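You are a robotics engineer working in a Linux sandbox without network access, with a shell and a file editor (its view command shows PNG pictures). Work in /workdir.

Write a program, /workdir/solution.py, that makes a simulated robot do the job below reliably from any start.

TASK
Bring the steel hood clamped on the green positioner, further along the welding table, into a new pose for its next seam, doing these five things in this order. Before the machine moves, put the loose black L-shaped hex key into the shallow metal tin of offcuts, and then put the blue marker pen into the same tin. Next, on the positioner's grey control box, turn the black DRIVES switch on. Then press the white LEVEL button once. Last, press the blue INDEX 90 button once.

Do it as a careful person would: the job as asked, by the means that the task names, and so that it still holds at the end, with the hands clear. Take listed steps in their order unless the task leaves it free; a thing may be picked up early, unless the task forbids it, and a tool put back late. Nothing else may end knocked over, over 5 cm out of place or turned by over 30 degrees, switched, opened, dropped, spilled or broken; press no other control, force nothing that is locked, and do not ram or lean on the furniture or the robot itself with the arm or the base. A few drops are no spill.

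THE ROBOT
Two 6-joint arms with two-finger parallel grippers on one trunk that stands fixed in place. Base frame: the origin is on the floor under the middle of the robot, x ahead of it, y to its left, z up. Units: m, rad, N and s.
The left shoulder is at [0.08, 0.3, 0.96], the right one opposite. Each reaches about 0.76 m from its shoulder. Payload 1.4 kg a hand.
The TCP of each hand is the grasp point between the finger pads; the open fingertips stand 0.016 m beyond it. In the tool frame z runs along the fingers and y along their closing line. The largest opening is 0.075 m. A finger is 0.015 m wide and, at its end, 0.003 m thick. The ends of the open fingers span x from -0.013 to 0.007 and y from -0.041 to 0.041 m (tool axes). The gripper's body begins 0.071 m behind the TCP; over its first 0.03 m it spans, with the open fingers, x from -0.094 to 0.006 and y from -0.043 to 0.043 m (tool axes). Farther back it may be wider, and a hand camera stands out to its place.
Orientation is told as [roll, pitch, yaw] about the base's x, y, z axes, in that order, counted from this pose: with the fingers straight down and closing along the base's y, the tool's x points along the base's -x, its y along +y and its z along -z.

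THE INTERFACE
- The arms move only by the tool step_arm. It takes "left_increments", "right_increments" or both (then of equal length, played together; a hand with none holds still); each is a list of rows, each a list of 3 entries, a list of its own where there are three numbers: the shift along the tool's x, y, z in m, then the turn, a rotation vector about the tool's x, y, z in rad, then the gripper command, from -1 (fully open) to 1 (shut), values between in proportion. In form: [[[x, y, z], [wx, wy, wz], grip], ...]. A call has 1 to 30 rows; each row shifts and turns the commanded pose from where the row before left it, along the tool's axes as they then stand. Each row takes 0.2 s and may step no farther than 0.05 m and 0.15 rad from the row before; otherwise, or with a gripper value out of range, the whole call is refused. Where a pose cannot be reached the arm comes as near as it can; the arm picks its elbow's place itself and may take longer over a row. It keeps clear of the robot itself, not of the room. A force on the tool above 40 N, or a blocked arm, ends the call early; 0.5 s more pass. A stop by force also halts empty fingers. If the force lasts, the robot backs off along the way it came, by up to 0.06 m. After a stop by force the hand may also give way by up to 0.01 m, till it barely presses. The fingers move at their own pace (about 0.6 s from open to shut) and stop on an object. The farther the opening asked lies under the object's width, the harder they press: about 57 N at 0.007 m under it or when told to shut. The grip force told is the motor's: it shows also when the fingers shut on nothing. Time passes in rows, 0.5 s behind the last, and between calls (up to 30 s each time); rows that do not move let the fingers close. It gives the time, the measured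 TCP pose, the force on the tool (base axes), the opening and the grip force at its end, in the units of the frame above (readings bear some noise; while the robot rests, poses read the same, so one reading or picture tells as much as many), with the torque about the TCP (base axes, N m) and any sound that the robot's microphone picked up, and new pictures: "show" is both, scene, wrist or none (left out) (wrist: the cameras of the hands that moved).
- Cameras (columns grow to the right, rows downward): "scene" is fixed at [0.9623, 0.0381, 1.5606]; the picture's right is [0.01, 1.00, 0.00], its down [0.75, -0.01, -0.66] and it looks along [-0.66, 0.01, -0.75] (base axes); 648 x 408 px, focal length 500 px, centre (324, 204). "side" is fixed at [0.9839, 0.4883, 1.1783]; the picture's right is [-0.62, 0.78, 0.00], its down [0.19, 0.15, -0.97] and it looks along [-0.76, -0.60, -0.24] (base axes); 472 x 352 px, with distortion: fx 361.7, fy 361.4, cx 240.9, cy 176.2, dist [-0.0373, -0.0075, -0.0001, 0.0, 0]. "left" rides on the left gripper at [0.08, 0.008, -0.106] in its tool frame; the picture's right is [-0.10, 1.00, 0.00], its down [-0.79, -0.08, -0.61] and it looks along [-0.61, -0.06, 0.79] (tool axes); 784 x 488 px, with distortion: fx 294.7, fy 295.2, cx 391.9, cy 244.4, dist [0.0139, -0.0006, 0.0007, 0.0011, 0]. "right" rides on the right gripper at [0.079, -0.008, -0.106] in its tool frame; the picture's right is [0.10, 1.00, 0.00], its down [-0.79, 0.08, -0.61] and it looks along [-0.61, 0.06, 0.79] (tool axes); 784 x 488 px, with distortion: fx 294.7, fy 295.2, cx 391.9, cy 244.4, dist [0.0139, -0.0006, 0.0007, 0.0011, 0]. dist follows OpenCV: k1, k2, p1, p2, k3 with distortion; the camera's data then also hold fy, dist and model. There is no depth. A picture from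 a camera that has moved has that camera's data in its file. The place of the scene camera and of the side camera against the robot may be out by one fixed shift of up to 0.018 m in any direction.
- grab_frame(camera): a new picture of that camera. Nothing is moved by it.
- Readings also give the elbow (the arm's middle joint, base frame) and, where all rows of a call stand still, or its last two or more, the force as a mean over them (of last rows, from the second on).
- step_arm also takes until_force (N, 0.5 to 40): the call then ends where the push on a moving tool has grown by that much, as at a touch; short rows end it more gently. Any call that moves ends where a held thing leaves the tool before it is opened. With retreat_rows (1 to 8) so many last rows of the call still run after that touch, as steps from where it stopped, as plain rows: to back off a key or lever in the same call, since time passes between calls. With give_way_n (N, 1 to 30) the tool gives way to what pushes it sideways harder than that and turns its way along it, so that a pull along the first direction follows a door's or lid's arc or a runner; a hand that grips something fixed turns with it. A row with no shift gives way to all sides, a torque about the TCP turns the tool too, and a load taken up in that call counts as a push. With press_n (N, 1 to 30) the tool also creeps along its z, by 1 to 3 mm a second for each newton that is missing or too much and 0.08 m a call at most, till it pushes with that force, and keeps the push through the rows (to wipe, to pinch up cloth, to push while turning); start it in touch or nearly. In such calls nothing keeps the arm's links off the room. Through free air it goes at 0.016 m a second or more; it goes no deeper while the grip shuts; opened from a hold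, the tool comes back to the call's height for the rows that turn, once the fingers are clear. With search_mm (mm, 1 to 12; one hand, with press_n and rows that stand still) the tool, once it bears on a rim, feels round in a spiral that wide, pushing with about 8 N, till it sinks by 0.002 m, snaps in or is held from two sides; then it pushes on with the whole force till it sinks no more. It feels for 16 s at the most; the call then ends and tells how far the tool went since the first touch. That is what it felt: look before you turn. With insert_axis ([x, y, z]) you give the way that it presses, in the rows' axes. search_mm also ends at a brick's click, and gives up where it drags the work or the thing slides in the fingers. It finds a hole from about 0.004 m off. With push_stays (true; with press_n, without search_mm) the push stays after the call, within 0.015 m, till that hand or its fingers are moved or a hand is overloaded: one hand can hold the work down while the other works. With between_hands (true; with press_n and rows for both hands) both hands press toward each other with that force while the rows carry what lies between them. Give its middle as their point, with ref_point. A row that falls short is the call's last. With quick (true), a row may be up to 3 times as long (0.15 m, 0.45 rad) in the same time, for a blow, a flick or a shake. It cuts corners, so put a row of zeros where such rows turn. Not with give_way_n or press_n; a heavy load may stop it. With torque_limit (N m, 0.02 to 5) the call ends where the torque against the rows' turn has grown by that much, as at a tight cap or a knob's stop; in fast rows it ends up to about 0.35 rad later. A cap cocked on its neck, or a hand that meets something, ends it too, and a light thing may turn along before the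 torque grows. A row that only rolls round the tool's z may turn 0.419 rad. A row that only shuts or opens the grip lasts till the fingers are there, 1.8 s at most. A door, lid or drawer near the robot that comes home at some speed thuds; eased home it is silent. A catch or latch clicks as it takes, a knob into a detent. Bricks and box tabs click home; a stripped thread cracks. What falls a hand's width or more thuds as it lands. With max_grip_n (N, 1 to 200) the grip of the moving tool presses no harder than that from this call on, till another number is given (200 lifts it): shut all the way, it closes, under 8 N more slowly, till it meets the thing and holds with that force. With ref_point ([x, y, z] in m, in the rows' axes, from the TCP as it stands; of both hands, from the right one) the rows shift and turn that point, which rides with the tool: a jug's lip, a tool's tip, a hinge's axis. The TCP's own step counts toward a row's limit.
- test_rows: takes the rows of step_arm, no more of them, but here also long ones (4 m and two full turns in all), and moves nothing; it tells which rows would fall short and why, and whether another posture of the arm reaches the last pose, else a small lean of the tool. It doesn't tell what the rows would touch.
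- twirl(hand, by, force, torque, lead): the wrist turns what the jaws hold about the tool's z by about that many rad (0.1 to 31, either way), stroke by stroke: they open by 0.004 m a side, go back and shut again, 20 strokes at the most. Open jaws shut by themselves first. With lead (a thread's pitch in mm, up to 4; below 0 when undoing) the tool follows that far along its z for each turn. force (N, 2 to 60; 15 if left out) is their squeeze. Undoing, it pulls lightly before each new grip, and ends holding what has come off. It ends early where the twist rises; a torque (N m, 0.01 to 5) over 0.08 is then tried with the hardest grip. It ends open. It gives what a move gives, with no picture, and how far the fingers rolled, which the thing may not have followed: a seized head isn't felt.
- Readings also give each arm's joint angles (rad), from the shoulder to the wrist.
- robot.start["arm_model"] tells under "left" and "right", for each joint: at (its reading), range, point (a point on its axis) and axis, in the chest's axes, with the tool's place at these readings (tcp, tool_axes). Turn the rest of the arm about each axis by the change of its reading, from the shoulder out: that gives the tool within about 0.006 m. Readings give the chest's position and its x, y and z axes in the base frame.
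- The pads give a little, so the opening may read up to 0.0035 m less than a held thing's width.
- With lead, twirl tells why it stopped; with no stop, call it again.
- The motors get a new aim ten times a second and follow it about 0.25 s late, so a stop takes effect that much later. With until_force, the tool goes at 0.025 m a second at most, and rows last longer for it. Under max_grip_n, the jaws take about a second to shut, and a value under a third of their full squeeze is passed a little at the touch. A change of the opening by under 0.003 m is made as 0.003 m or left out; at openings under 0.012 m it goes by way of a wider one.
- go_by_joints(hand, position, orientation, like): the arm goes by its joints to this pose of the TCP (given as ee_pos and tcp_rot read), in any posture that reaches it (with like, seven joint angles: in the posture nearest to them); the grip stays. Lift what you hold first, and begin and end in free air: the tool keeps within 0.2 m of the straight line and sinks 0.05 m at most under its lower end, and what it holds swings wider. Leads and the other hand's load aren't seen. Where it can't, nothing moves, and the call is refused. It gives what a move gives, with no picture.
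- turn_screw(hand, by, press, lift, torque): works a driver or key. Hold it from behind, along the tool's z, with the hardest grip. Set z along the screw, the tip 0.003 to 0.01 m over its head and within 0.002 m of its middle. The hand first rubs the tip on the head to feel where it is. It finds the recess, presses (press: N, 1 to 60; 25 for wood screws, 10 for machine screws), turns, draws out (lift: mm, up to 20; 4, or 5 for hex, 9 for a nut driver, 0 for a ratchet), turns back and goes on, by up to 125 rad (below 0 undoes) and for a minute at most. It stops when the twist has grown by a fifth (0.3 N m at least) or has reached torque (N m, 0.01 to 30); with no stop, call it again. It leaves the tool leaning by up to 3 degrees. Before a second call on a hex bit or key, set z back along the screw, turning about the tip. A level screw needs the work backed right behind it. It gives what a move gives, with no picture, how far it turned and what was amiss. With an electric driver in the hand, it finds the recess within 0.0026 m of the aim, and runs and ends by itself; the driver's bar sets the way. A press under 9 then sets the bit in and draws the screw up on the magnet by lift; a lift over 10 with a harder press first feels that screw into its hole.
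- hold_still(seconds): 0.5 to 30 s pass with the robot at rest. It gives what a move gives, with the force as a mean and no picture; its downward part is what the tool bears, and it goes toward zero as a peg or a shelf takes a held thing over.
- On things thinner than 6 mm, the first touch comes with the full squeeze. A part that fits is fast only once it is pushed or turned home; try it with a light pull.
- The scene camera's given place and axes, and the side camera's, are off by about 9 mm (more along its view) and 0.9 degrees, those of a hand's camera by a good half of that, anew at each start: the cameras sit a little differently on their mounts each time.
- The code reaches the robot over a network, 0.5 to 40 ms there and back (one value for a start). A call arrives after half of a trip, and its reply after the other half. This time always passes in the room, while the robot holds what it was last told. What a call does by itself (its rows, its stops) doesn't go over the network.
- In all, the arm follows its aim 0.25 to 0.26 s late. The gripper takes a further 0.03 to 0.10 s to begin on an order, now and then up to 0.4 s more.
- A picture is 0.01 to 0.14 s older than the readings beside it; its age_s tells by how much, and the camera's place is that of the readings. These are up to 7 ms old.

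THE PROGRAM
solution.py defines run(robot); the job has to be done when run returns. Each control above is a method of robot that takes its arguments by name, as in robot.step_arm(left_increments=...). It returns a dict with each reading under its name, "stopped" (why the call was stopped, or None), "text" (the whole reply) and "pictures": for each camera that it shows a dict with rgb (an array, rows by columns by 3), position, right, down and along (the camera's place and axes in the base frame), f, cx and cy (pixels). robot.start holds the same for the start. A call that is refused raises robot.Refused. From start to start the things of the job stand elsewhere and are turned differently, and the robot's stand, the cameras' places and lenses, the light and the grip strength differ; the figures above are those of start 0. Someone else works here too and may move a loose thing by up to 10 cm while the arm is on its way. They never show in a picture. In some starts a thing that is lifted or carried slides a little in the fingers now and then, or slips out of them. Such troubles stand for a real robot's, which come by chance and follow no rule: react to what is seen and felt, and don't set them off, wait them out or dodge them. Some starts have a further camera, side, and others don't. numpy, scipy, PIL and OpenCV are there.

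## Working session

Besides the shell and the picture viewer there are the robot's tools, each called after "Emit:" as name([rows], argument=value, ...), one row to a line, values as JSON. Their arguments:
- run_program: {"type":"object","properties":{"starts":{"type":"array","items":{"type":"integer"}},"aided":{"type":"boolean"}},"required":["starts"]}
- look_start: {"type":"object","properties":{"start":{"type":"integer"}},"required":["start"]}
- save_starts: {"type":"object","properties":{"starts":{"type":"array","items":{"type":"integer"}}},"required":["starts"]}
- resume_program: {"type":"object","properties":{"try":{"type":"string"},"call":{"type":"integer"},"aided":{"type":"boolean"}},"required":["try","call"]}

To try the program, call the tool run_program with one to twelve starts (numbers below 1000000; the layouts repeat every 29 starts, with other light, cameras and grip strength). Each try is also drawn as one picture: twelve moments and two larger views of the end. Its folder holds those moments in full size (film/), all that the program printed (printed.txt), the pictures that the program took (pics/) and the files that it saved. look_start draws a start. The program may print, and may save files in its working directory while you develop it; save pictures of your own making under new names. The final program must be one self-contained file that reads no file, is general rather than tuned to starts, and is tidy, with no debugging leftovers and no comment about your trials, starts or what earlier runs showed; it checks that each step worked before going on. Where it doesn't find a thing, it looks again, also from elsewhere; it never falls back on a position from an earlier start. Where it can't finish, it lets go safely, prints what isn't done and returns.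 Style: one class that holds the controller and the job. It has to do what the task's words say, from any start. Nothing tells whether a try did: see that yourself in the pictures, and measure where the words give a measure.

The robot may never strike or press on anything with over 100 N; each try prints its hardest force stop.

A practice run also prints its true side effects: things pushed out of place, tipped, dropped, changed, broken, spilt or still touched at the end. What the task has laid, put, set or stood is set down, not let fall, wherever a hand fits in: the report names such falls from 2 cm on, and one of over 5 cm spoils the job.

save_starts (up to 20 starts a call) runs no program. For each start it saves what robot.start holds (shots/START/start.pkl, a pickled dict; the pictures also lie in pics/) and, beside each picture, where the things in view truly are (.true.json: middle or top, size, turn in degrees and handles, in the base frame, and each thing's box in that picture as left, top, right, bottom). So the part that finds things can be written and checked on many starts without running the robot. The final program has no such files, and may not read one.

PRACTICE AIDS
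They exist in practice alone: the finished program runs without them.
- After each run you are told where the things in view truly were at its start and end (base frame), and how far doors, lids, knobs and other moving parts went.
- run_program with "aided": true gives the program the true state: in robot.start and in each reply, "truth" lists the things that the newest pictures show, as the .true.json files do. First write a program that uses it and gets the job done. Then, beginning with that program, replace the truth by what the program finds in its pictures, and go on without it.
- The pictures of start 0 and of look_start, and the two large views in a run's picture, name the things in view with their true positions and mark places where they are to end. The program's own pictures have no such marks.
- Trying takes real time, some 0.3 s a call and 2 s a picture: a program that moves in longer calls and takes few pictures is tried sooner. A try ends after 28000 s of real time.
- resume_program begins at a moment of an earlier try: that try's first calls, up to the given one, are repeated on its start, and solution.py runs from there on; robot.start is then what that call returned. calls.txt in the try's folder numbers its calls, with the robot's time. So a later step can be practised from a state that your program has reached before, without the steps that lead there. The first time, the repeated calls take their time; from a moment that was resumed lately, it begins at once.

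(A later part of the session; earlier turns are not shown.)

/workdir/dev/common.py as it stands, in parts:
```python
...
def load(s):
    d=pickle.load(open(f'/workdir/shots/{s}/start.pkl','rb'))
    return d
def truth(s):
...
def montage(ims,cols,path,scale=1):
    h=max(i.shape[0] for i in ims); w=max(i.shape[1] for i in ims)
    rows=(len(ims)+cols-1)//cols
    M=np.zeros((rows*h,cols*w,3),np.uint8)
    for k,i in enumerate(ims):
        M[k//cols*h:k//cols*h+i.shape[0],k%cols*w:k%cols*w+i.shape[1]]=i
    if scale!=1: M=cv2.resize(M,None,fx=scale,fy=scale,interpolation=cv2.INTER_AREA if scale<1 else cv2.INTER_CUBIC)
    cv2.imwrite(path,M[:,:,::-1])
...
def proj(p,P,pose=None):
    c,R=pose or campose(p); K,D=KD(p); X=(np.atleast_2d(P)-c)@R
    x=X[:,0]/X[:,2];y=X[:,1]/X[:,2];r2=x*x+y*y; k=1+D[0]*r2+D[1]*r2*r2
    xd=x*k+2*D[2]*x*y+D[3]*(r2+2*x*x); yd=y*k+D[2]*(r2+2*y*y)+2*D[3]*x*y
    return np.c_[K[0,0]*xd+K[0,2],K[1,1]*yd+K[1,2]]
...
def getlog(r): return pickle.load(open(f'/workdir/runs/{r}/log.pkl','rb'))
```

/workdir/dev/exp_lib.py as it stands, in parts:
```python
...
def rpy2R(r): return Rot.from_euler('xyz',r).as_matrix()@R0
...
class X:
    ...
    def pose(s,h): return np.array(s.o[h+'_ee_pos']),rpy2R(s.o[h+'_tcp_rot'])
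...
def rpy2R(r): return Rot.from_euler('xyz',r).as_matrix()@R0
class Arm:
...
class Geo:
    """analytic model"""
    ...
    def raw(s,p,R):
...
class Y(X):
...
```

```bash
cd /workdir; cat dev/exp_lib.py; cat solution.py | tail -80
```

```text
import numpy as np, pickle, cv2
from scipy.spatial.transform import Rotation as Rot
np.set_printoptions(precision=4,suppress=True,linewidth=170)
R0=np.diag([-1.,1,-1])
def rpy2R(r): return Rot.from_euler('xyz',r).as_matrix()@R0
def ori(az,tilt,roll): return Rot.from_euler('ZYZ',[az,-tilt,roll],degrees=True).as_matrix()@R0
class X:
    def __init__(s,robot):
        s.r=robot; s.o=robot.start; s.log=[('start',robot.start)]
        s.cmd={h:s.pose(h) for h in ('left','right')}; s.g={'left':-1,'right':-1}
        s.T={}; s.note(s.o)
    def note(s,o):
        for t in (o.get('truth') or []):
            if isinstance(t,dict): s.T[t['name']]=t
    def pose(s,h): return np.array(s.o[h+'_ee_pos']),rpy2R(s.o[h+'_tcp_rot'])
    def rows(s,h,p,R,step=0.03,turn=0.12,g=None,n=None):
        p0,Rc=s.cmd[h]; rv=Rot.from_matrix(Rc.T@R).as_rotvec()
        if g is not None: s.g[h]=g
        n=n or int(max(1,np.ceil(np.linalg.norm(p-p0)/step),np.ceil(np.linalg.norm(rv)/turn)))
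        out=[]
        for i in range(n):
            out.append([list(Rc.T@(p-p0)/n),list(rv/n),s.g[h]]); Rc=Rc@Rot.from_rotvec(rv/n).as_matrix()
        return out
    def go(s,h,p,R=None,tag='',step=0.03,turn=0.12,g=None,hold=0,n=None,**kw):
        p=np.array(p,float); R=s.cmd[h][1] if R is None else R
        rows=s.rows(h,p,R,step,turn,g,n)+[[[0,0,0],[0,0,0],s.g[h]]]*hold
        while rows:
            k=dict(kw)
            if len(rows)>30: k.pop('show',None)
            s.o=s.r.step_arm(**{h+'_increments':rows[:30]},**k); rows=rows[30:]
            if s.o['stopped']: break
        s.cmd[h]=(p,R); s.after(h,tag)
    def after(s,h,tag):
        s.log.append((tag,s.o,h,s.cmd[h])); s.note(s.o)
        p,R=s.cmd[h]; pm,Rm=s.pose(h)
        extra=[l for l in s.o['text'].split('\n') if not l.startswith(('left_','right_','t:','chest','left joints','right joints'))]
        pr(len(s.log)-1,tag,h,'t',s.o['t'],'pos',pm,'err mm',((pm-p)*1e3).round(1),'deg',np.degrees(Rot.from_matrix(Rm@R.T).as_rotvec()).round(1),'F',s.o[h+'_wrist_force'],'w',s.o[h+'_width'],s.o[h+'_grasp_force'],extra)
    def save(s): pickle.dump(s.log,open('log.pkl','wb'))
import numpy as np
from scipy.spatial.transform import Rotation as Rot
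from scipy.optimize import least_squares
R0=np.diag([-1.,1,-1])
def rpy2R(r): return Rot.from_euler('xyz',r).as_matrix()@R0
class Arm:
    def __init__(s,m,chest):
        idx=[0,1,3,4,5,6]; s.idx=idx
        s.at=np.array(m['at'])[idx]; s.rng=np.array(m['range'])[idx]
        s.pt=np.array(m['point'])[idx]+chest; s.ax=np.array(m['axis'])[idx]; s.ax/=np.linalg.norm(s.ax,axis=1)[:,None]
        s.tcp=np.array(m['tcp'])+chest; s.R=np.array(m['tool_axes']).T
    def fk(s,q,full=False):
        R=np.eye(3);t=np.zeros(3);P=[];A=[]
        for i in range(6):
            P.append(R@s.pt[i]+t);A.append(R@s.ax[i])
            Ri=Rot.from_rotvec(s.ax[i]*(q[i]-s.at[i])).as_matrix()
            t=t+R@(s.pt[i]-Ri@s.pt[i]); R=R@Ri
        if full: return R@s.tcp+t,R@s.R,np.array(P),np.array(A)
        return R@s.tcp+t,R@s.R
    def ik(s,p,R,q0=None):
        q=(s.at if q0 is None else q0).copy()
        for it in range(60):
            pp,RR,P,A=s.fk(q,True)
            e=np.r_[p-pp,0.2*Rot.from_matrix(R@RR.T).as_rotvec()]
            if np.linalg.norm(e)<1e-5: break
            J=np.vstack([np.cross(A,pp-P).T,0.2*A.T])
            dq=np.linalg.solve(J.T@J+1e-5*np.eye(6),J.T@e)
            dq*=min(1,0.4/np.abs(dq).max())
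            q=np.clip(q+dq,s.rng[:,0],s.rng[:,1])
        return q,np.linalg.norm(e)

class Geo:
    """analytic model"""
    def __init__(s,arm,side):
        s.arm=arm; s.side=side
        P=arm.pt; A=arm.ax
        s.base=P[0].copy(); s.sh=P[1].copy()
        s.r0=np.linalg.norm((P[1]-P[0])[:2]); s.l1=np.linalg.norm(P[2]-P[1]); s.l2=np.linalg.norm(P[3]-P[2])
        W=P[5]+A[5]*((P[4]-P[5])@A[5]); s.l3=np.linalg.norm(W-P[3])
        s.w=arm.R.T@(W-arm.tcp)
        s.zero=np.zeros(6); s.sign=np.array([A[0][2],1,1,1,1,1.])
        s.sign=np.array([np.sign(A[0][2]),1,-1,1,np.sign(A[4][0]),np.sign(A[5][2])])
        s.zero=arm.at-s.sign*s.raw(arm.tcp,arm.R)[0]
    def raw(s,p,R):
        W=p+R@s.w; d=W-s.base; az=np.arctan2(d[1],d[0])
        e=np.array([np.cos(az),np.sin(az),0]); n=np.array([-e[1],e[0],0]); z=R[:,2]
        u=z-n*(z@n); u/=np.linalg.norm(u)
        J4=W-s.l3*u; r=(J4-s.base)@e-s.r0; h=J4[2]-s.sh[2]; D=np.hypot(r,h)
        slack=s.l1+s.l2-D; Dc=min(D,s.l1+s.l2-1e-9)
        a1=np.arctan2(h,r)+np.arccos(np.clip((s.l1**2+Dc**2-s.l2**2)/(2*s.l1*Dc),-1,1))
        bend=np.arccos(np.clip((Dc**2-s.l1**2-s.l2**2)/(2*s.l1*s.l2),-1,1))
        a2=a1-bend; a3=np.arctan2(u[2],u@e)
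        a5=np.cross(u,n); yaw=np.arctan2(z@n,z@u)
        roll=np.arctan2(np.cross(-a5,R[:,0])@-z,-a5@R[:,0])
        return np.array([az,-a1,-bend,a2-a3,yaw,roll]),slack
    def ik(s,p,R):
        r,slack=s.raw(p,R); q=s.zero+s.sign*r
        m=min((q-s.arm.rng[:,0]).min(),(s.arm.rng[:,1]-q).min())
        return q,slack,m

class Y(X):
    def __init__(s,robot):
        super().__init__(robot)
        s.A={h:Arm(s.o['arm_model'][h],np.array(s.o['chest position'])) for h in ['left','right']}
        s.G={h:Geo(s.A[h],h) for h in s.A}
    def ok(s,h,p,R):
        q,sl,m=s.G[h].ik(np.array(p,float),R); return sl>0.004 and m>0.04
    def jgo(s,h,p,R,tag='',g=None,show=None):
        p=np.array(p,float)
        if not s.ok(h,p,R): pr('skip',tag,s.G[h].ik(p,R)); return False
        if g is not None: s.g[h]=g
        q0=s.G[h].ik(*s.cmd[h])[0]; q1=s.G[h].ik(p,R)[0]
        for n in range(1,200):
            P=[s.A[h].fk(q0+(q1-q0)*i/n) for i in range(1,n+1)]; P[-1]=(p,R); P=[s.cmd[h]]+P
            rows=[[list(a[1].T@(b[0]-a[0])),list(Rot.from_matrix(a[1].T@b[1]).as_rotvec()),s.g[h]] for a,b in zip(P,P[1:])]
            if all(np.linalg.norm(r[0])<0.04 and np.linalg.norm(r[1])<0.14 for r in rows): break
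        rows+=[[[0,0,0],[0,0,0],s.g[h]]]
        bad=False
        while rows:
            k={'show':show} if show and len(rows)<=30 else {}
            s.o=s.r.step_arm(**{h+'_increments':rows[:30]},**k); rows=rows[30:]
            if s.o['stopped'] or 'out of reach' in s.o['text']: bad=True; break
        s.cmd[h]=(p,R); s.after(h,tag)
        if bad: s.cmd[h]=s.pose(h)
        return not bad
    def az(s,h,p): return np.degrees(np.arctan2(*(np.array(p)-s.G[h].base)[1::-1]))
    def near(s,h,p,roll,tilt=0):
        while tilt<85 and not s.ok(h,p,ori(s.az(h,p),tilt,roll)): tilt+=2
        return ori(s.az(h,p),tilt,roll)
def pr(*a):
    with open('trace.txt','a') as f: print(*a,file=f)
        W=p+R@s.w; d=W-s.base; az=np.arctan2(d[1],d[0])
        e=np.array([np.cos(az),np.sin(az),0]); n=np.array([-e[1],e[0],0]); z=R[:,2]
        u=z-n*(z@n); u/=np.linalg.norm(u)
        J4=W-s.l3*u; r=(J4-s.base)@e-s.r0; h=J4[2]-s.sh[2]; D=np.hypot(r,h)
        slack=s.l1+s.l2-D; Dc=min(D,s.l1+s.l2-1e-9)
        a1=np.arctan2(h,r)+np.arccos(np.clip((s.l1**2+Dc**2-s.l2**2)/(2*s.l1*Dc),-1,1))
        bend=np.arccos(np.clip((Dc**2-s.l1**2-s.l2**2)/(2*s.l1*s.l2),-1,1))
        a2=a1-bend; a3=np.arctan2(u[2],u@e)
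        a5=np.cross(u,n); yaw=np.arctan2(z@n,z@u)
        roll=np.arctan2(np.cross(-a5,R[:,0])@-z,-a5@R[:,0])
        return np.array([az,-a1,-bend,a2-a3,yaw,roll]),slack
    def ik(s,p,R):
        r,slack=s.raw(p,R); q=s.zero+s.sign*r
        m=min((q-s.arm.rng[:,0]).min(),(s.arm.rng[:,1]-q).min())
        return q,slack,m

class Y(X):
    def __init__(s,robot):
        super().__init__(robot)
        s.A={h:Arm(s.o['arm_model'][h],np.array(s.o['chest position'])) for h in ['left','right']}
        s.G={h:Geo(s.A[h],h) for h in s.A}
    def ok(s,h,p,R):
        q,sl,m=s.G[h].ik(np.array(p,float),R); return sl>0.004 and m>0.04
    def jgo(s,h,p,R,tag='',g=None,show=None):
        p=np.array(p,float)
        if not s.ok(h,p,R): pr('skip',tag,s.G[h].ik(p,R)); return False
        if g is not None: s.g[h]=g
        q0=s.G[h].ik(*s.cmd[h])[0]; q1=s.G[h].ik(p,R)[0]
        for n in range(1,200):
            P=[s.A[h].fk(q0+(q1-q0)*i/n) for i in range(1,n+1)]; P[-1]=(p,R); P=[s.cmd[h]]+P
            rows=[[list(a[1].T@(b[0]-a[0])),list(Rot.from_matrix(a[1].T@b[1]).as_rotvec()),s.g[h]] for a,b in zip(P,P[1:])]
            if all(np.linalg.norm(r[0])<0.04 and np.linalg.norm(r[1])<0.14 for r in rows): break
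        rows+=[[[0,0,0],[0,0,0],s.g[h]]]
        bad=False
        while rows:
            k={'show':show} if show and len(rows)<=30 else {}
            s.o=s.r.step_arm(**{h+'_increments':rows[:30]},**k); rows=rows[30:]
            if s.o['stopped'] or 'out of reach' in s.o['text']: bad=True; break
        s.cmd[h]=(p,R); s.after(h,tag)
        if bad: s.cmd[h]=s.pose(h)
        return not bad
    def az(s,h,p): return np.degrees(np.arctan2(*(np.array(p)-s.G[h].base)[1::-1]))
    def near(s,h,p,roll,tilt=0):
        while tilt<85 and not s.ok(h,p,ori(s.az(h,p),tilt,roll)): tilt+=2
        return ori(s.az(h,p),tilt,roll)
def pr(*a):
    with open('trace.txt','a') as f: print(*a,file=f)
def run(robot):
    x=Y(robot)
    try:
        x.jgo('left',[0.3,0.42,1.0],ori(20,0,0),'home'); 
        P=np.array([0.40,-0.05,0.93])
        x.jgo('right',[0.36,-0.2,0.97],ori(0,0,0),'r')
        x.jgo('right',P,ori(0,0,0),'r')
        for R in [ori(-90,45,0),ori(-80,45,0),ori(-60,45,0)]:
            p=np.array([0.38,0.09,0.97]); 
            if x.ok('left',p,R): break
        x.jgo('left',p,R,'l')
        for roll,g in ((0,-1),(0,1),(90,1),(90,-1),(90,0),(135,1),(-60,1)):
            x.jgo('right',P,ori(0,0,roll),'r',g=g)
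            x.o=robot.grab_frame(camera='left'); x.log.append(('grab',x.o))
            x.o=robot.hold_still(seconds=0.5)
        x.jgo('left',[0.3,0.42,1.0],ori(20,0,0),'home'); 
        h='right'
        for g in (-1,-0.5,0,0.5,1): x.jgo(h,[0.45,-0.1,0.9],x.near(h,[0.46,-0.1,0.92],0),'tips',g=g); x.go(h,x.cmd[h][0],None,'tips',hold=3,show='wrist')
        for mode in ('u4','u8','p3','p6','pos'):
            p=np.array([0.47,-0.12,0.86]); R=x.near(h,p,0,10)
            x.jgo(h,p,R,'above',g=0.2)
            x.go(h,p-[0,0,0.01],R,'above',show='wrist')
            if mode[0]=='u':
                x.go(h,p-[0,0,0.07],R,mode,step=0.004,until_force=float(mode[1]),show='wrist')
            elif mode=='pos':
                for k in range(12): x.go(h,p-[0,0,0.02+0.004*k],R,mode)
            else:
                x.go(h,x.cmd[h][0],R,mode,hold=19,press_n=float(mode[1]),insert_axis=list(R.T@[0,0,-1.]),show='wrist')
            x.go(h,x.cmd[h][0],R,'hold',hold=2)
            x.cmd[h]=x.pose(h)
            x.go(h,x.cmd[h][0]+[0,0,0.03],None,'up')
            x.cmd[h]=x.pose(h)
    finally: x.save()
```

```bash
cd /workdir; cat dev/ba.py; echo ------; cat dev/ba2.py; echo -----; cat dev/fing.py; echo ----; cat dev/cal.py
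```

```text
from common import *
def chans(rgb):
    f=cv2.GaussianBlur(rgb.astype(np.float32),(0,0),0.7)+12
    r,g,b=[np.log(f[...,i]) for i in range(3)]
    return dict(lum=f.mean(2)/100,log=np.log(f.mean(2)),blue=(f[...,2]-f[...,0])/100,green=(f[...,1]-(f[...,0]+f[...,2])/2)/100,yellow=((f[...,0]+f[...,1])/2-f[...,2])/100,red=(f[...,0]-f[...,1])/100,
                lb=b-r,lg=g-np.maximum(r,b),ly=np.minimum(r,g)-b)
M0=dict(x0=-0.125,x1=0.053,y0=-0.247,y1=0.038,zp=0.862,dx0=-0.013,dx1=0.032,dy0=-0.158,dy1=-0.052,dz=0.0,rr=0.033,rx=0.011,ry=-0.206,rz=0.0,rb=0.011,zt=0.8735,zb=0.867)
BT={'green':-0.037,'blue':-0.084,'yellow':-0.221,'lum':0.009}
def poly(c,z,step):
    P=[];N=[]
    for a,b in zip(c,np.roll(c,-1,0)):
        n=max(2,int(step)); t=(np.arange(n)+1)/(n+1); d=(b-a)/np.linalg.norm(b-a)
        P.append(np.c_[a+t[:,None]*(b-a),np.full(n,z)]); N.append(np.tile([d[1],-d[0],0],(n,1)))
    return np.vstack(P),np.vstack(N)
def circ(c,r,n):
    a=np.arange(n)*2*np.pi/n; N=np.c_[np.cos(a),np.sin(a),0*a]; return np.array(c)+r*N,N
def model(M,k,cam):
    E=[]
    box=lambda x0,x1,y0,y1: np.array([[x0,y0],[x1,y0],[x1,y1],[x0,y1]])+k
    E.append((*poly(box(M['x0'],M['x1'],M['y0'],M['y1']),M['zp'],50),'lum',1))
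    E.append((*poly(box(M['dx0'],M['dx1'],M['dy0'],M['dy1']),M['zp']+M['dz'],16),'log',1))
    E.append((*circ([k[0]+M['rx'],k[1]+M['ry'],M['zp']+M['rz']],M['rr'],40),'yellow',-1))
    for ch,y in BT.items():
        if ch=='lum': continue
        P,N=circ([k[0]-0.08,k[1]+y,M['zt']],M['rb'],32)
        v=np.array([k[0]-0.08,k[1]+y,0])-cam; v[2]=0
        P[N@v<0,2]=M['zb']; E.append((P,N,ch,-1))
    return E
def search(p,C,pose,E,L):
    out=[];off=0
    for P,N,ch,pol in E:
        uv=proj(p,P,pose); T=np.cross([0,0,1.],N); t=proj(p,P+1e-4*T,pose)-uv; n=np.c_[t[:,1],-t[:,0]]; n/=np.linalg.norm(n,axis=1)[:,None]
        n*=np.sign(((proj(p,P+1e-4*N,pose)-uv)*n).sum(1))[:,None]
        s=np.arange(-L-1,L+1.01,0.5); G=uv[:,None]+s[None,:,None]*n[:,None]
        h,w=C[ch].shape; X=(P-pose[0])@pose[1]
        ok=(uv[:,0]>3)&(uv[:,0]<w-4)&(uv[:,1]>3)&(uv[:,1]<h-4)&(X[:,2]>0.02)&(np.hypot(X[:,0],X[:,1])<2*X[:,2])
        pr=cv2.remap(C[ch],G[...,0].astype(np.float32),G[...,1].astype(np.float32),cv2.INTER_LINEAR,borderMode=cv2.BORDER_REPLICATE)
        g=pol*(pr[:,2:]-pr[:,:-2]); ss=s[1:-1]; j=np.clip((g*np.exp(-0.5*(ss/L)**2)).argmax(1),1,len(ss)-2); i=np.arange(len(P))
        a,b,c=g[i,j-1],g[i,j],g[i,j+1]; d=ss[j]+0.5*np.clip(0.5*(a-c)/np.minimum(a-2*b+c,-1e-6),-1,1)
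        ok&=(b>0.07)&(b>=a)&(b>=c)
        out.append((np.nonzero(ok)[0]+off,(uv+d[:,None]*n)[ok],n[ok])); off+=len(P)
    return [np.concatenate([o[i] for o in out]) for i in range(3)]
def app(pose,x): return pose[0]+x[:3],Rot.from_rotvec(x[3:6]).as_matrix()@pose[1]
def blobs(C,ch,thr):
    m=cv2.morphologyEx((C[ch]>thr).astype(np.uint8),cv2.MORPH_CLOSE,np.ones((5,5))); n,l,st,ce=cv2.connectedComponentsWithStats(m)
    return ce[1:][st[1:,4]>40]
def fitpanel(p,k,M=M0,pose0=None):
    C=chans(p['rgb']); pose0=pose0 or campose(p); best=None
    Pb=np.array([[k[0]-0.08,k[1]+BT[c],0.871] for c in ('blue','green')]); pu=proj(p,Pb,pose0)
    sig=np.array([.008]*3+[.04]*3)
    starts=[np.zeros(6)]
    for b in blobs(C,'lb',0.55):
        for g in blobs(C,'lg',0.3):
            if np.linalg.norm(b-pu[0])<130 and np.linalg.norm(g-pu[1])<130:
                starts.append(least_squares(lambda x:np.r_[(proj(p,Pb,app(pose0,x))-[b,g]).ravel(),x/sig],np.zeros(6)).x)
    for x in starts:
        for L in (25,18,12,8,5,3,2):
            pose=app(pose0,x); E=model(M,k,pose[0]); P=np.vstack([e[0] for e in E]); i,uv,n=search(p,C,pose,E,L)
            if len(i)<10: break
            x=least_squares(lambda x:np.r_[((proj(p,P[i],app(pose0,x))-uv)*n).sum(1),0.3*x/sig],x,loss='cauchy',f_scale=L/4,x_scale=sig).x
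        else:
            r=((proj(p,P[i],app(pose0,x))-uv)*n).sum(1); sc=(abs(r)<1).sum()
            if best is None or sc>best[0]: best=(sc,app(pose0,x),(i,uv,n),r.std())
    return best
if __name__=='__main__':
    V=[]
    for run in ['004_start0','004_start9','004_start17']:
        L=getlog(run); k=np.array([t for t in L[0][1]['truth'] if t['name']=='drives switch'][0]['centre'][:2])
        for j,l in enumerate(L):
            if l[0]=='panel':
                p=l[1]['pictures'][l[2]]; b=fitpanel(p,k)
                if b: V.append([run,j,l[2],p,k,b])
    print([(v[5][0]) for v in V])
    pickle.dump(V,open('V.pkl','wb'))
    V.sort(key=lambda v:-v[5][0]); ims=[]
    for v in V[:4]:
        k=v[4]; im=rect(v[3],k[0]-0.15,k[0]+0.07,k[1]-0.28,k[1]+0.07,0.862,0.0004,v[5][1])
        for e in model(M0,k,v[5][1][0]):
            for q in e[0]: cv2.circle(im,(int((k[1]+0.07-q[1])/0.0004),int((k[0]+0.07-q[0])/0.0004)),1,(255,0,255),-1)
        ims.append(im)
    montage(ims,2,'z.png')
------
from ba import *
V=pickle.load(open('V.pkl','rb'))
M=dict(M0); M.update(dy0=-0.153,dx1=0.028)
names=[n for n in M if n not in ('zp',)]
for v in V: v.append(chans(v[3]['rgb']))
poses=[v[5][1] for v in V]
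for rnd,L in enumerate([10,8,6,5,4,3,3,2,2]):
    Hs=np.zeros((len(names),)*2); gs=np.zeros(len(names)); st=[]; rs=[]
    for v,pose in zip(V,poses):
        p,k=v[3],v[4]; E=model(M,k,pose[0]); i,uv,n=search(p,v[6],pose,E,L)
        def res(M,x):
            P=np.vstack([e[0] for e in model(M,k,pose[0])]); return ((proj(p,P[i],app(pose,x))-uv)*n).sum(1)
        r=res(M,np.zeros(6)); w=1/(1+(r/(L/4))**2)
        Jx=np.array([(res(M,1e-5*np.eye(6)[a])-r)/1e-5 for a in range(6)]).T
        Jm=np.array([(res({**M,a:M[a]+1e-5},np.zeros(6))-r)/1e-5 for a in names]).T
        A=Jx.T@(w[:,None]*Jx)+np.eye(6)*100; B=Jx.T@(w[:,None]*Jm); Ai=np.linalg.inv(A); gx=Jx.T@(w*r)
        Hs+=Jm.T@(w[:,None]*Jm)-B.T@Ai@B; gs+=Jm.T@(w*r)-B.T@Ai@gx; st.append((Ai,B,gx)); rs.append(((abs(r)<0.7).sum(),np.median(abs(r))))
    dm=-np.linalg.solve(Hs+np.eye(len(names))*1e5,gs)
    for a,d in zip(names,dm): M[a]+=d
    poses=[app(pose,-Ai@(gx+B@dm)) for pose,(Ai,B,gx) in zip(poses,st)]
    print(L,np.mean(rs,0))
    if rnd==4:
        for j,v in enumerate(V): poses[j]=fitpanel(v[3],v[4],M)[1]
print({a:round(float(b),4) for a,b in M.items()})
for v,pose,r in zip(V,poses,rs): v[5]=(r[0],pose); v.pop()
pickle.dump((V,M),open('V2.pkl','wb'))
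for v in V:
    c,R=campose(v[3]); c2,R2=v[5][1]; l=getlog(v[0])[v[1]][1] if 0 else None
    tipc=np.array([0,-0.01,0.145]); 
    print(v[0],v[1],v[2],v[5][0],'dcam',((c2-c)*1e3).round(1),'dtip',((c2+R2@tipc-c-R@tipc)*1e3).round(1),'rot',np.degrees(Rot.from_matrix(R2@R.T).as_rotvec()).round(1)) if v[0]=='004_start17' else 0
-----
from common import *; from kin import *
# nominal mount variation
L=getlog('004_start17')
for l in L[22:34]:
    h=l[2]; o=l[1]; p=np.array(o[h+'_ee_pos']); R=rpy2R(o[h+'_tcp_rot']); c,Rc=campose(o['pictures'][h]); print((R.T@(c-p)*1e3).round(1),np.degrees(Rot.from_matrix(R.T@Rc).as_rotvec()).round(2),np.round(o[h+'_tcp_rot'],2)) if l in L[22:34:3] else 0
V=[]
for s in range(40):
    d=load(s)
    for h in ('left','right'):
        p=d['pictures'][h]; t=np.array(d[h+'_ee_pos']); R=rpy2R(d[h+'_tcp_rot']); c,Rc=campose(p)
        V.append(dict(s=s,h=h,p=p,pose=(R.T@(c-t),R.T@Rc),w=d[h+'_width']/2,lum=cv2.GaussianBlur(p['rgb'].astype(np.float32).mean(2),(0,0),0.7),x=np.zeros(6)))
for h in ('left','right'): print(h,np.mean([v['pose'][0] for v in V if v['h']==h],0),np.std([v['pose'][0] for v in V if v['h']==h],0))
do=np.array([0.002,0.012,0.022,0.035,0.05]); di=np.array([0.001,0.01,0.02,0.035])
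m=np.r_[[0.002,0.0045,0.008,0.015,0.025],[-0.005,-0.012,-0.021,-0.035],0.0155]
def model(m,w):
    P=[];T=[];N=[]
    for sg in (-1,1):
        o=np.c_[np.full(5,0.006),sg*(w+m[:5]),0.016-do]; i=np.c_[m[5:9],np.full(4,sg*w),0.016-di]
        for poly,n in ((o,[0,sg,0]),(i,[0,-sg,0])):
            for a,b in zip(poly,poly[1:]):
                for t in (np.arange(5)+.5)/5: P.append(a+t*(b-a));T.append(b-a);N.append(n)
        for y in (0.0002,0.0006,0.001): P.append([0.005,sg*(w+y),m[9]]);T.append([0,1,0]);N.append([0,0,1])
    return np.array(P),np.array(T,float),np.array(N,float)
piv=np.array([0,0,0.016])
def app(pose,x):
    Q=Rot.from_rotvec(x[3:]).as_matrix(); return pose[0]+x[:3],Q@pose[1]
def search(v,m,L):
    P,T,N=model(m,v['w']); p=v['p']; pose=app(v['pose'],v['x']); uv=proj(p,P,pose); t=proj(p,P+1e-3*T,pose)-uv; n=np.c_[t[:,1],-t[:,0]]; n/=np.linalg.norm(n,axis=1)[:,None]
    n*=np.sign(((proj(p,P+1e-4*N,pose)-uv)*n).sum(1))[:,None]
    s=np.arange(-L-1,L+1.01,0.5); G=(uv[:,None]+s[None,:,None]*n[:,None]).astype(np.float32)
    pr=cv2.remap(v['lum'],G[...,0],G[...,1],cv2.INTER_LINEAR); g=(pr[:,2:]-pr[:,:-2])/(pr.mean(1)[:,None]+15); ss=s[1:-1]
    j=np.clip((g*np.exp(-0.5*(ss/L)**2)).argmax(1),1,len(ss)-2); i=np.arange(len(P))
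    a,b,c=g[i,j-1],g[i,j],g[i,j+1]; d=ss[j]+0.5*np.clip(0.5*(a-c)/np.minimum(a-2*b+c,-1e-6),-1,1); ok=(b>0.07)&(b>=a)&(b>=c)
    return np.nonzero(ok)[0],(uv+d[:,None]*n)[ok],n[ok]
sig=np.array([.003]*3+[.005]*3)
for L in (25,18,12,8,6,4,3,3,2,2):
    H=np.eye(len(m))*1e4; g=np.zeros(len(m)); st=[]; rs=[]
    for v in V:
        i,uv,n=search(v,m,L)
        res=lambda m,x:((proj(v['p'],model(m,v['w'])[0][i],app(v['pose'],x))-uv)*n).sum(1)
        r=res(m,v['x']); w=1/(1+(r/(L/4))**2)
        Jx=np.array([(res(m,v['x']+1e-5*e)-r)/1e-5 for e in np.eye(6)]).T; Jm=np.array([(res(m+1e-5*e,v['x'])-r)/1e-5 for e in np.eye(len(m))]).T
        Ai=np.linalg.inv(Jx.T@(w[:,None]*Jx)+np.diag(1/sig**2)); B=Jx.T@(w[:,None]*Jm); gx=Jx.T@(w*r)+v['x']/sig**2
        H+=Jm.T@(w[:,None]*Jm)-B.T@Ai@B; g+=Jm.T@(w*r)-B.T@Ai@gx; st.append((Ai,B,gx)); rs.append(((abs(r)<0.7).sum(),np.median(abs(r))))
    dm=-np.linalg.solve(H,g) if L<15 else 0*m; m=m+dm
    for v,(Ai,B,gx) in zip(V,st): v['x']=v['x']-Ai@(gx+B@dm)
print(m,np.mean(rs,0),np.min(rs,0))
for h in ('left','right'):
    X=np.array([v['x'] for v in V if v['h']==h]); print(h,X.mean(0),X.std(0),abs(X).max(0))
ims=[]
for v in V[:6]:
    im=cv2.resize(v['p']['rgb'][170:400,170:620],None,fx=2,fy=2,interpolation=cv2.INTER_CUBIC)
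    for u in proj(v['p'],model(m,v['w'])[0],app(v['pose'],v['x'])): cv2.circle(im,(int((u[0]-170+.5)*2),int((u[1]-170+.5)*2)),1,(255,0,255),-1)
    ims.append(im)
montage(ims[:2],2,'z.png')
----
from common import *; from kin import *
V,M=pickle.load(open('V2.pkl','rb'))
for run in ['004_start0','004_start9','004_start17']:
    L=getlog(run); d=L[0][1]
    for h in ['right','left']:
        A=Arm(d['arm_model'][h],np.array(d['chest position'])); G=Geo(A,h)
        D=[]
        for v in V:
            if v[0]==run and v[2]==h and v[5][0]>115:
                o=L[v[1]][1]; p=np.array(o[h+'_ee_pos']); R=rpy2R(o[h+'_tcp_rot']); q=G.ik(p,R)[0]; c,Rc=campose(v[3])
                D.append((q,R.T@(c-p),R.T@Rc,v[5][1],v[1],v[5][0]))
        sig=np.r_[[.03]*6,[.003]*3,[.006]*3]
        def res(x,show=False):
            out=[]
            for q,c,Rc,(c2,R2),j,sc in D:
                p,R=A.fk(q+x[:6]); cc=p+R@(c+x[6:9]); RR=R@Rot.from_rotvec(x[9:12]).as_matrix()@Rc
                t=np.array([0,-0.01,0.145]); e=np.r_[(c2+R2@t-cc-RR@t)/0.001,Rot.from_matrix(R2@RR.T).as_rotvec()/0.005]; out.append(e)
                if show: print('   ',j,sc,e[:3].round(1),np.degrees(e[3:]*0.005).round(1))
            return np.r_[np.concatenate(out),x/sig]
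        x=least_squares(res,np.zeros(12),loss='soft_l1',x_scale=sig).x
        print(run,h,'dq',np.degrees(x[:6]).round(1),'mount',(x[6:9]*1e3).round(1),np.degrees(x[9:]).round(1),'nominal',np.mean([a[1] for a in D],0),np.std([a[1] for a in D],0)); 
        r=res(x,run=='004_start17')[:-12].reshape(-1,6); print('   rms',np.sqrt(np.median(r**2,0)).round(2))
```

View /workdir/start0/pics/000_scene.png

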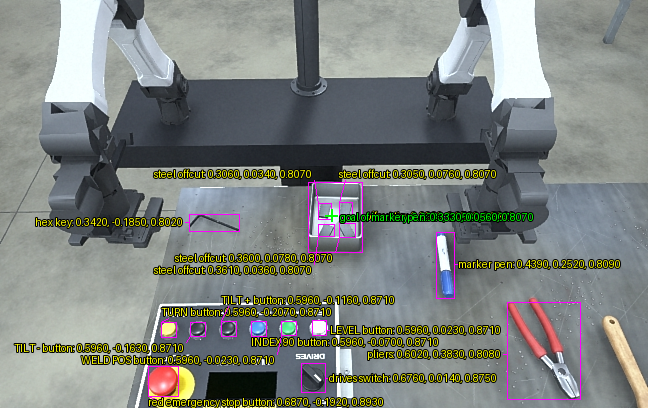

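View /workdir/start0/pics/000_right.png

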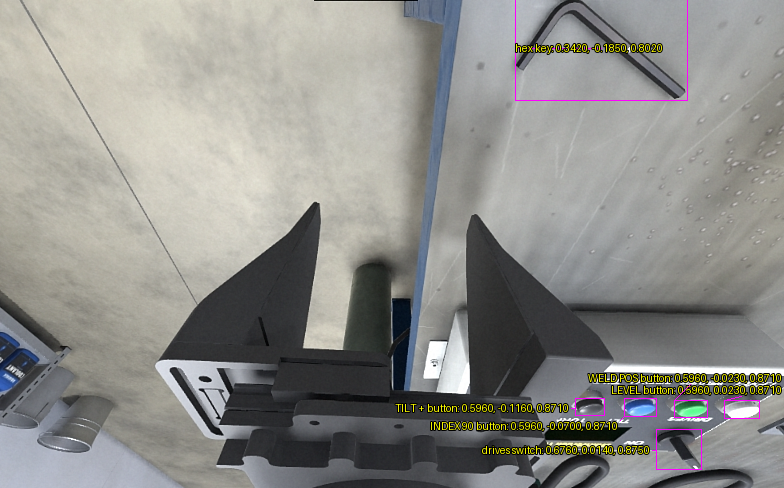

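```bash
cd /workdir/dev; python -c "
from common import *
T=truth(0)
for k,v in T.items(): print(k,v if k!='offcuts' else v[0])
"; cat /workdir/runs/005_start0/calls.txt | head -5; ls /workdir/runs/005_start0
```

```text
hex key {'name': 'hex key', 'centre': [0.342, -0.185, 0.802], 'size': [0.095, 0.036, 0.005], 'yaw': -116.0, 'tilt': 0, 'foot_top_z': [0.8, 0.805], 'handles': [[0.333, -0.17, 0.802]], 'box': [189, 214, 239, 231]}
offcut tin {'name': 'offcut tin', 'centre': [0.333, 0.056, 0.822], 'size': [0.14, 0.1, 0.045], 'yaw': -3.0, 'tilt': 0, 'foot_top_z': [0.8, 0.845], 'box': [308, 182, 362, 252]}
marker pen {'name': 'marker pen', 'centre': [0.439, 0.252, 0.809], 'size': [0.135, 0.02, 0.018], 'yaw': -3.0, 'tilt': 0, 'foot_top_z': [0.8, 0.818], 'box': [436, 232, 454, 298]}
drives switch {'name': 'drives switch', 'centre': [0.676, 0.014, 0.875], 'handles': [[0.676, 0.014, 0.88]], 'moves': 'turns', 'axis': [0.0, 0.0, -1.0], 'pivot': [0.676, 0.014, 0.862], 'now': 0.0, 'shut_open': [0.0, 90.0], 'box': [301, 363, 325, 392]}
LEVEL button {'name': 'LEVEL button', 'centre': [0.596, 0.023, 0.871], 'handles': [[0.596, 0.023, 0.875]], 'moves': 'slides', 'axis': [0.0, 0.0, -1.0], 'now': -0.0, 'shut_open': [0.0, 0.004], 'box': [312, 320, 326, 335]}
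INDEX 90 button {'name': 'INDEX 90 button', 'centre': [0.596, -0.07, 0.871], 'handles': [[0.596, -0.07, 0.875]], 'moves': 'slides', 'axis': [0.0, 0.0, -1.0], 'now': -0.0, 'shut_open': [0.0, 0.004], 'box': [251, 321, 266, 336]}
TURN button {'name': 'TURN button', 'centre': [0.596, -0.207, 0.871], 'handles': [[0.596, -0.207, 0.875]], 'moves': 'slides', 'axis': [0.0, 0.0, -1.0], 'now': -0.0, 'shut_open': [0.0, 0.004], 'box': [161, 322, 176, 337]}
pliers {'name': 'pliers', 'centre': [0.602, 0.383, 0.808], 'size': [0.173, 0.04, 0.016], 'yaw': 12.0, 'tilt': 1, 'foot_top_z': [0.798, 0.817], 'handles': [[0.561, 0.382, 0.807]], 'box': [507, 302, 580, 399]}
offcuts {'name': 'steel offcut', 'centre': [0.36, 0.078, 0.807], 'size': [0.034, 0.02, 0.006], 'yaw': 21.0, 'tilt': 0, 'foot_top_z': [0.804, 0.81], 'box': [339, 223, 355, 237]}
TILT - button {'name': 'TILT - button', 'centre': [0.596, -0.163, 0.871], 'handles': [[0.596, -0.163, 0.875]], 'moves': 'slides', 'axis': [0.0, 0.0, -1.0], 'now': -0.0, 'shut_open': [0.0, 0.004], 'box': [190, 322, 205, 336]}
TILT + button {'name': 'TILT + button', 'centre': [0.596, -0.116, 0.871], 'handles': [[0.596, -0.116, 0.875]], 'moves': 'slides', 'axis': [0.0, 0.0, -1.0], 'now': -0.0, 'shut_open': [0.0, 0.004], 'box': [221, 321, 236, 336]}
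red emergency stop button {'name': 'red emergency stop button', 'centre': [0.687, -0.192, 0.893], 'handles': [[0.687, -0.192, 0.896]], 'moves': 'slides', 'axis': [0.0, 0.0, -1.0], 'now': 0.0, 'shut_open': [0.0, 0.008], 'box': [148, 366, 178, 396]}
WELD POS button {'name': 'WELD POS button', 'centre': [0.596, -0.023, 0.871], 'handles': [[0.596, -0.023, 0.875]], 'moves': 'slides', 'axis': [0.0, 0.0, -1.0], 'now': -0.0, 'shut_open': [0.0, 0.004], 'box': [281, 321, 296, 335]}
1 2.0 s step_arm
2 3.5 s step_arm
3 5.2 s step_arm
4 9.0 s step_arm
5 9.9 s step_arm
calls.txt
film
film.png
log.pkl
pics
printed.txt
solution.py
trace.txt
```

```bash
cd /workdir/dev; cat > knobv.py <<'E'
from common import *
V,M=pickle.load(open('V2.pkl','rb'))
print(M)
out=[]
for v in V:
    if v[5][0]<115: continue
    k=v[4]; pose=v[5][1]; c=np.r_[k,0.875]; u=proj(v[3],c,pose)[0]; d=np.linalg.norm(c-pose[0])
    if 60<u[0]<724 and 50<u[1]<300: out.append((d,v,u))
out.sort(key=lambda a:a[0])
ims=[]
for d,v,u in out[:36:3]:
    k=v[4]; pose=v[5][1]; c=np.r_[k,0.875]
    z=(c-pose[0])/d; x=np.cross(z,[0,0,1.]); x/=np.linalg.norm(x); y=np.cross(z,x)
    g=(np.arange(400)-200)*0.00016; X,Y=np.meshgrid(g,g); P=c+X.reshape(-1,1)*x+Y.reshape(-1,1)*y
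    uv=proj(v[3],P,pose).astype(np.float32); im=cv2.remap(v[3]['rgb'],uv[:,0].reshape(400,400),uv[:,1].reshape(400,400),cv2.INTER_CUBIC)
    im=(255*(im/255.)**0.55).astype(np.uint8)
    def dot(Q,col):
        for q in np.atleast_2d(Q):
            r=q-pose[0]; q2=pose[0]+r*d/(r@z)-c; cv2.circle(im,(int(q2@x/0.00016+200),int(q2@y/0.00016+200)),1,col,-1)
    a=np.linspace(0,6.28,40); dot(np.c_[k[0]+0.017*np.cos(a),k[1]+0.017*np.sin(a),0*a+0.862],(255,0,0))
    e=np.array([1,1,0])/2**.5; n=np.array([-1,1,0])/2**.5
    for s in (-1,1):
        dot([np.r_[k,0.888]+t*e+s*0.0045*n for t in np.linspace(-0.02,0.02,11)],(0,255,0))
    cv2.putText(im,f'az {np.degrees(np.arctan2(z[1],z[0])):.0f} el {np.degrees(np.arcsin(-z[2])):.0f} d {d:.3f}',(5,15),0,0.5,(255,255,0))
    ims.append(im)
montage(ims,4,'z.png')
E
python knobv.py
```

```text
{'x0': np.float64(-0.12555138052898776), 'x1': np.float64(0.05288046876253204), 'y0': np.float64(-0.24239677396996057), 'y1': np.float64(0.03548818727982988), 'zp': 0.862, 'dx0': np.float64(-0.013698033803003105), 'dx1': np.float64(0.02464195157543017), 'dy0': np.float64(-0.14998956181240797), 'dy1': np.float64(-0.051541010770625346), 'dz': np.float64(0.0005149057085793268), 'rr': np.float64(0.03213283197848216), 'rx': np.float64(0.007125096928318907), 'ry': np.float64(-0.2008522093876362), 'rz': np.float64(0.0006648626859908458), 'rb': np.float64(0.010644107553686893), 'zt': np.float64(0.8729576108827475), 'zb': np.float64(0.8699935746518608)}
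```

View /workdir/dev/z.png

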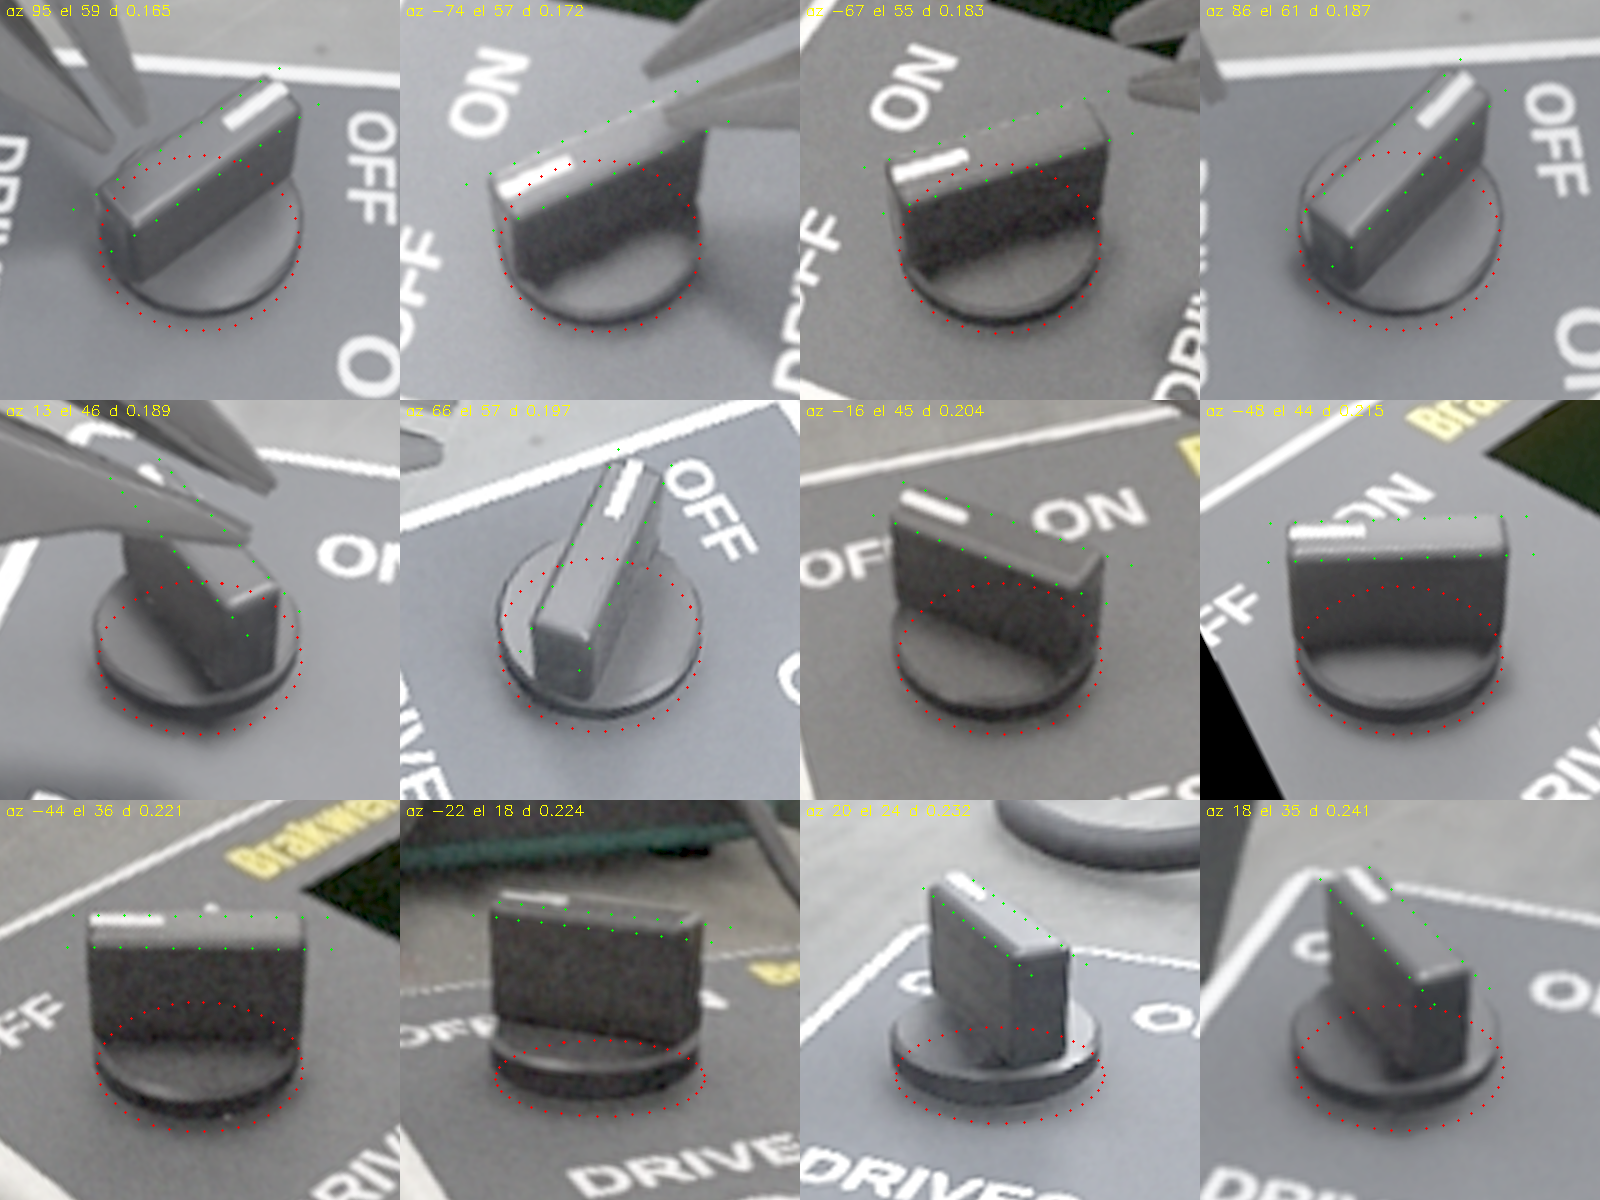

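```bash
cd /workdir/dev; cat > lag2.py <<'E'
from common import *; from kin import *
import matplotlib
E
python lag2.py 2>&1 | tail -1
cat > lag2.py <<'E'
from common import *; from kin import *
for run in ['004_start0','004_start9','004_start17','005_start0']:
    L=getlog(run); d=L[0][1]
    for h in ['right','left']:
        A=Arm(d['arm_model'][h],np.array(d['chest position'])); G=Geo(A,h)
        prev=G.raw(np.array(d[h+'_ee_pos']),rpy2R(d[h+'_tcp_rot']))[0]; D=[]
        for l in L[1:]:
            if len(l)<4 or l[2]!=h: continue
            o=l[1]; q=G.raw(np.array(o[h+'_ee_pos']),rpy2R(o[h+'_tcp_rot']))[0]; c=G.raw(*l[3])[0]
            if l[0] in('panel','tin','home','r','tips','above') and not o['stopped'] and 'out of reach' not in o['text']: D.append((q-prev,c-q,np.hypot(*(np.array(o[h+'_ee_pos'])-G.base)[:2])))
            prev=q
        if len(D)<5: continue
        S=np.array([a[0] for a in D]); Lg=np.array([a[1] for a in D])*1e3
        print(run,h,' | '.join('%5.1f±%.1f %5.1f±%.1f'%(Lg[S[:,j]>0.01,j].mean(),Lg[S[:,j]>0.01,j].std(),Lg[S[:,j]<-0.01,j].mean(),Lg[S[:,j]<-0.01,j].std()) for j in range(6)))
        if run=='004_start9' and h=='right':
            for a in D: print('   ',(a[0]*1e3).round(),(a[1]*1e3).round(1),round(a[2],2))
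E
python lag2.py 2>&1 | grep -v Warn
```

```text
ModuleNotFoundError: No module named 'matplotlib'
  print(run,h,' | '.join('%5.1f±%.1f %5.1f±%.1f'%(Lg[S[:,j]>0.01,j].mean(),Lg[S[:,j]>0.01,j].std(),Lg[S[:,j]<-0.01,j].mean(),Lg[S[:,j]<-0.01,j].std()) for j in range(6)))
  ret = ret.dtype.type(ret / rcount)
  ret = _var(a, axis=axis, dtype=dtype, out=out, ddof=ddof,
  arrmean = um.true_divide(arrmean, div, out=arrmean,
  ret = ret.dtype.type(ret / rcount)
004_start0 right   1.3±3.1  -4.3±1.9 |  11.6±9.5 -14.5±8.1 |   1.1±19.0  -3.4±12.9 |  -3.6±10.8  -3.1±6.1 |   4.0±0.6  -5.7±1.4 |   4.4±3.1  -4.5±3.3
004_start0 left   2.8±1.5  -1.0±2.8 |   6.2±13.5 -11.9±6.8 | -12.4±23.4  11.1±16.1 |   2.1±12.2  -5.8±17.3 |   4.8±1.2  -5.6±0.5 |   2.9±2.7  -4.9±1.8
004_start9 right   3.1±1.5  -2.1±1.2 |  12.8±10.8  -9.6±5.8 |  13.4±18.3  -1.0±12.6 |   2.7±5.4  -0.6±13.6 |   3.6±1.9  -2.2±0.7 |   8.1±1.9  -6.2±2.2
    [-447. -305.   41.  359.    2.   82.] [-4.5 -8.1  7.9  6.4  4.9  9.4] 0.27
    [1241.  628.  901.   81.    7.  -86.] [ 0.2 14.9 18.2 10.8 -2.6 -3.2] 0.45
    [  77.   64. -174.  -59.    1.  958.] [  3.8  -2.4 -23.8 -19.   -3.3   5.3] 0.45
    [ -157.    -4.   -27.   -24.    -1. -1922.] [-1.4  2.2  4.3  5.4 -2.3 -4.9] 0.45
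    [ 77. 123. 161.  35.  -4. 950.] [ 3.1 11.4  5.3  0.9  2.1 10.8] 0.45
    [  49. -178. -118.   41.   -1. 1656.] [  3.3 -13.5  -6.7  -1.7  -0.3   5. ] 0.47
    [ -185.    -9.   -14.    -9.     3. -3288.] [-1.9 -4.   8.2  7.6  3.5 -7.5] 0.47
    [-346.  -49.  138.   27.   -4. 1634.] [ -1.7 -12.6   6.4  -0.4   3.7   8.9] 0.44
    [ -85.  -21. -163.  -40.    8. -949.] [ -3.2 -22.3 -19.2 -12.9   4.4  -3.6] 0.44
    [ 167.  -16.  -20.  -11.  -12. 1910.] [ 2.3 -7.  -0.3 -2.5 -1.4  9.5] 0.44
    [ 51. 138. 174.  20.   1. 781.] [ 1.7  4.3 -8.6 -6.7 -3.1  9.9] 0.5
    [  14.  119.   82. -278.  -19.   15.] [ 2.8 16.6  6.6 -7.  -3.2  6.5] 0.57
    [ -5. 115. 131.  11.  -1.   4.] [-4.1 11.6  4.7  1.5 -1.5  4.9] 0.59
    [  32. -170. -151.   36.   -0. -767.] [ 3.9 -1.4 18.2 10.3  0.1 -9.2] 0.53
    [ -73.   31.   89.  -16.   25. -977.] [-0.1  4.3 15.7  4.5  1.7 -7.6] 0.53
    [ -146.   -86.  -171.   232.     5. -1742.] [-2.3 -4.7 13.5  8.8  5.8 -8.6] 0.5
    [  22.  110.   97. -267.   19.  -15.] [ 5.2 17.1 14.2 -2.3  5.5 -5. ] 0.57
    [ -4.  90.  80. -11.   0.  -4.] [ 1.7 37.8 64.  29.2  4.4 -3.2] 0.59
    [  44. -162.  -51.   91.    3.  769.] [  5.1 -11.1  -1.3  -2.7   2.7   8.8] 0.53
    [-777. -726. -953.  144.  -24. 1076.] [-2.  -5.9 -2.9  2.8 -2.   7. ] 0.27
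004_start9 left   2.3±2.2  -2.7±2.2 |   9.9±5.8 -10.3±7.0 |   1.5±9.2  -0.8±11.5 |   1.5±4.7 -15.4±8.0 |   2.7±1.0  -3.6±5.8 |   6.0±2.3  -4.5±2.4
004_start17 right   1.5±0.9  -4.0±1.1 |  10.1±10.8  -9.9±6.3 |   6.5±21.6   5.7±9.0 |   2.7±8.8  -5.7±12.2 |   3.6±2.5  -1.7±3.0 |   5.5±2.4  -5.2±2.2
004_start17 left   3.6±1.5  -3.7±1.3 |  12.1±5.1  -9.5±3.8 |  11.3±8.4   9.4±12.0 |   7.2±5.8   5.3±8.1 |   3.7±0.8  -5.3±0.6 |   5.9±1.5  -3.3±2.7
005_start0 right   4.1±3.3  -4.9±3.0 |  23.7±6.8  -3.5±5.4 |  13.2±11.1 -12.1±6.7 |  11.1±6.3  -6.3±7.9 |   nan±nan   nan±nan |   3.9±4.3  -9.6±4.2
```

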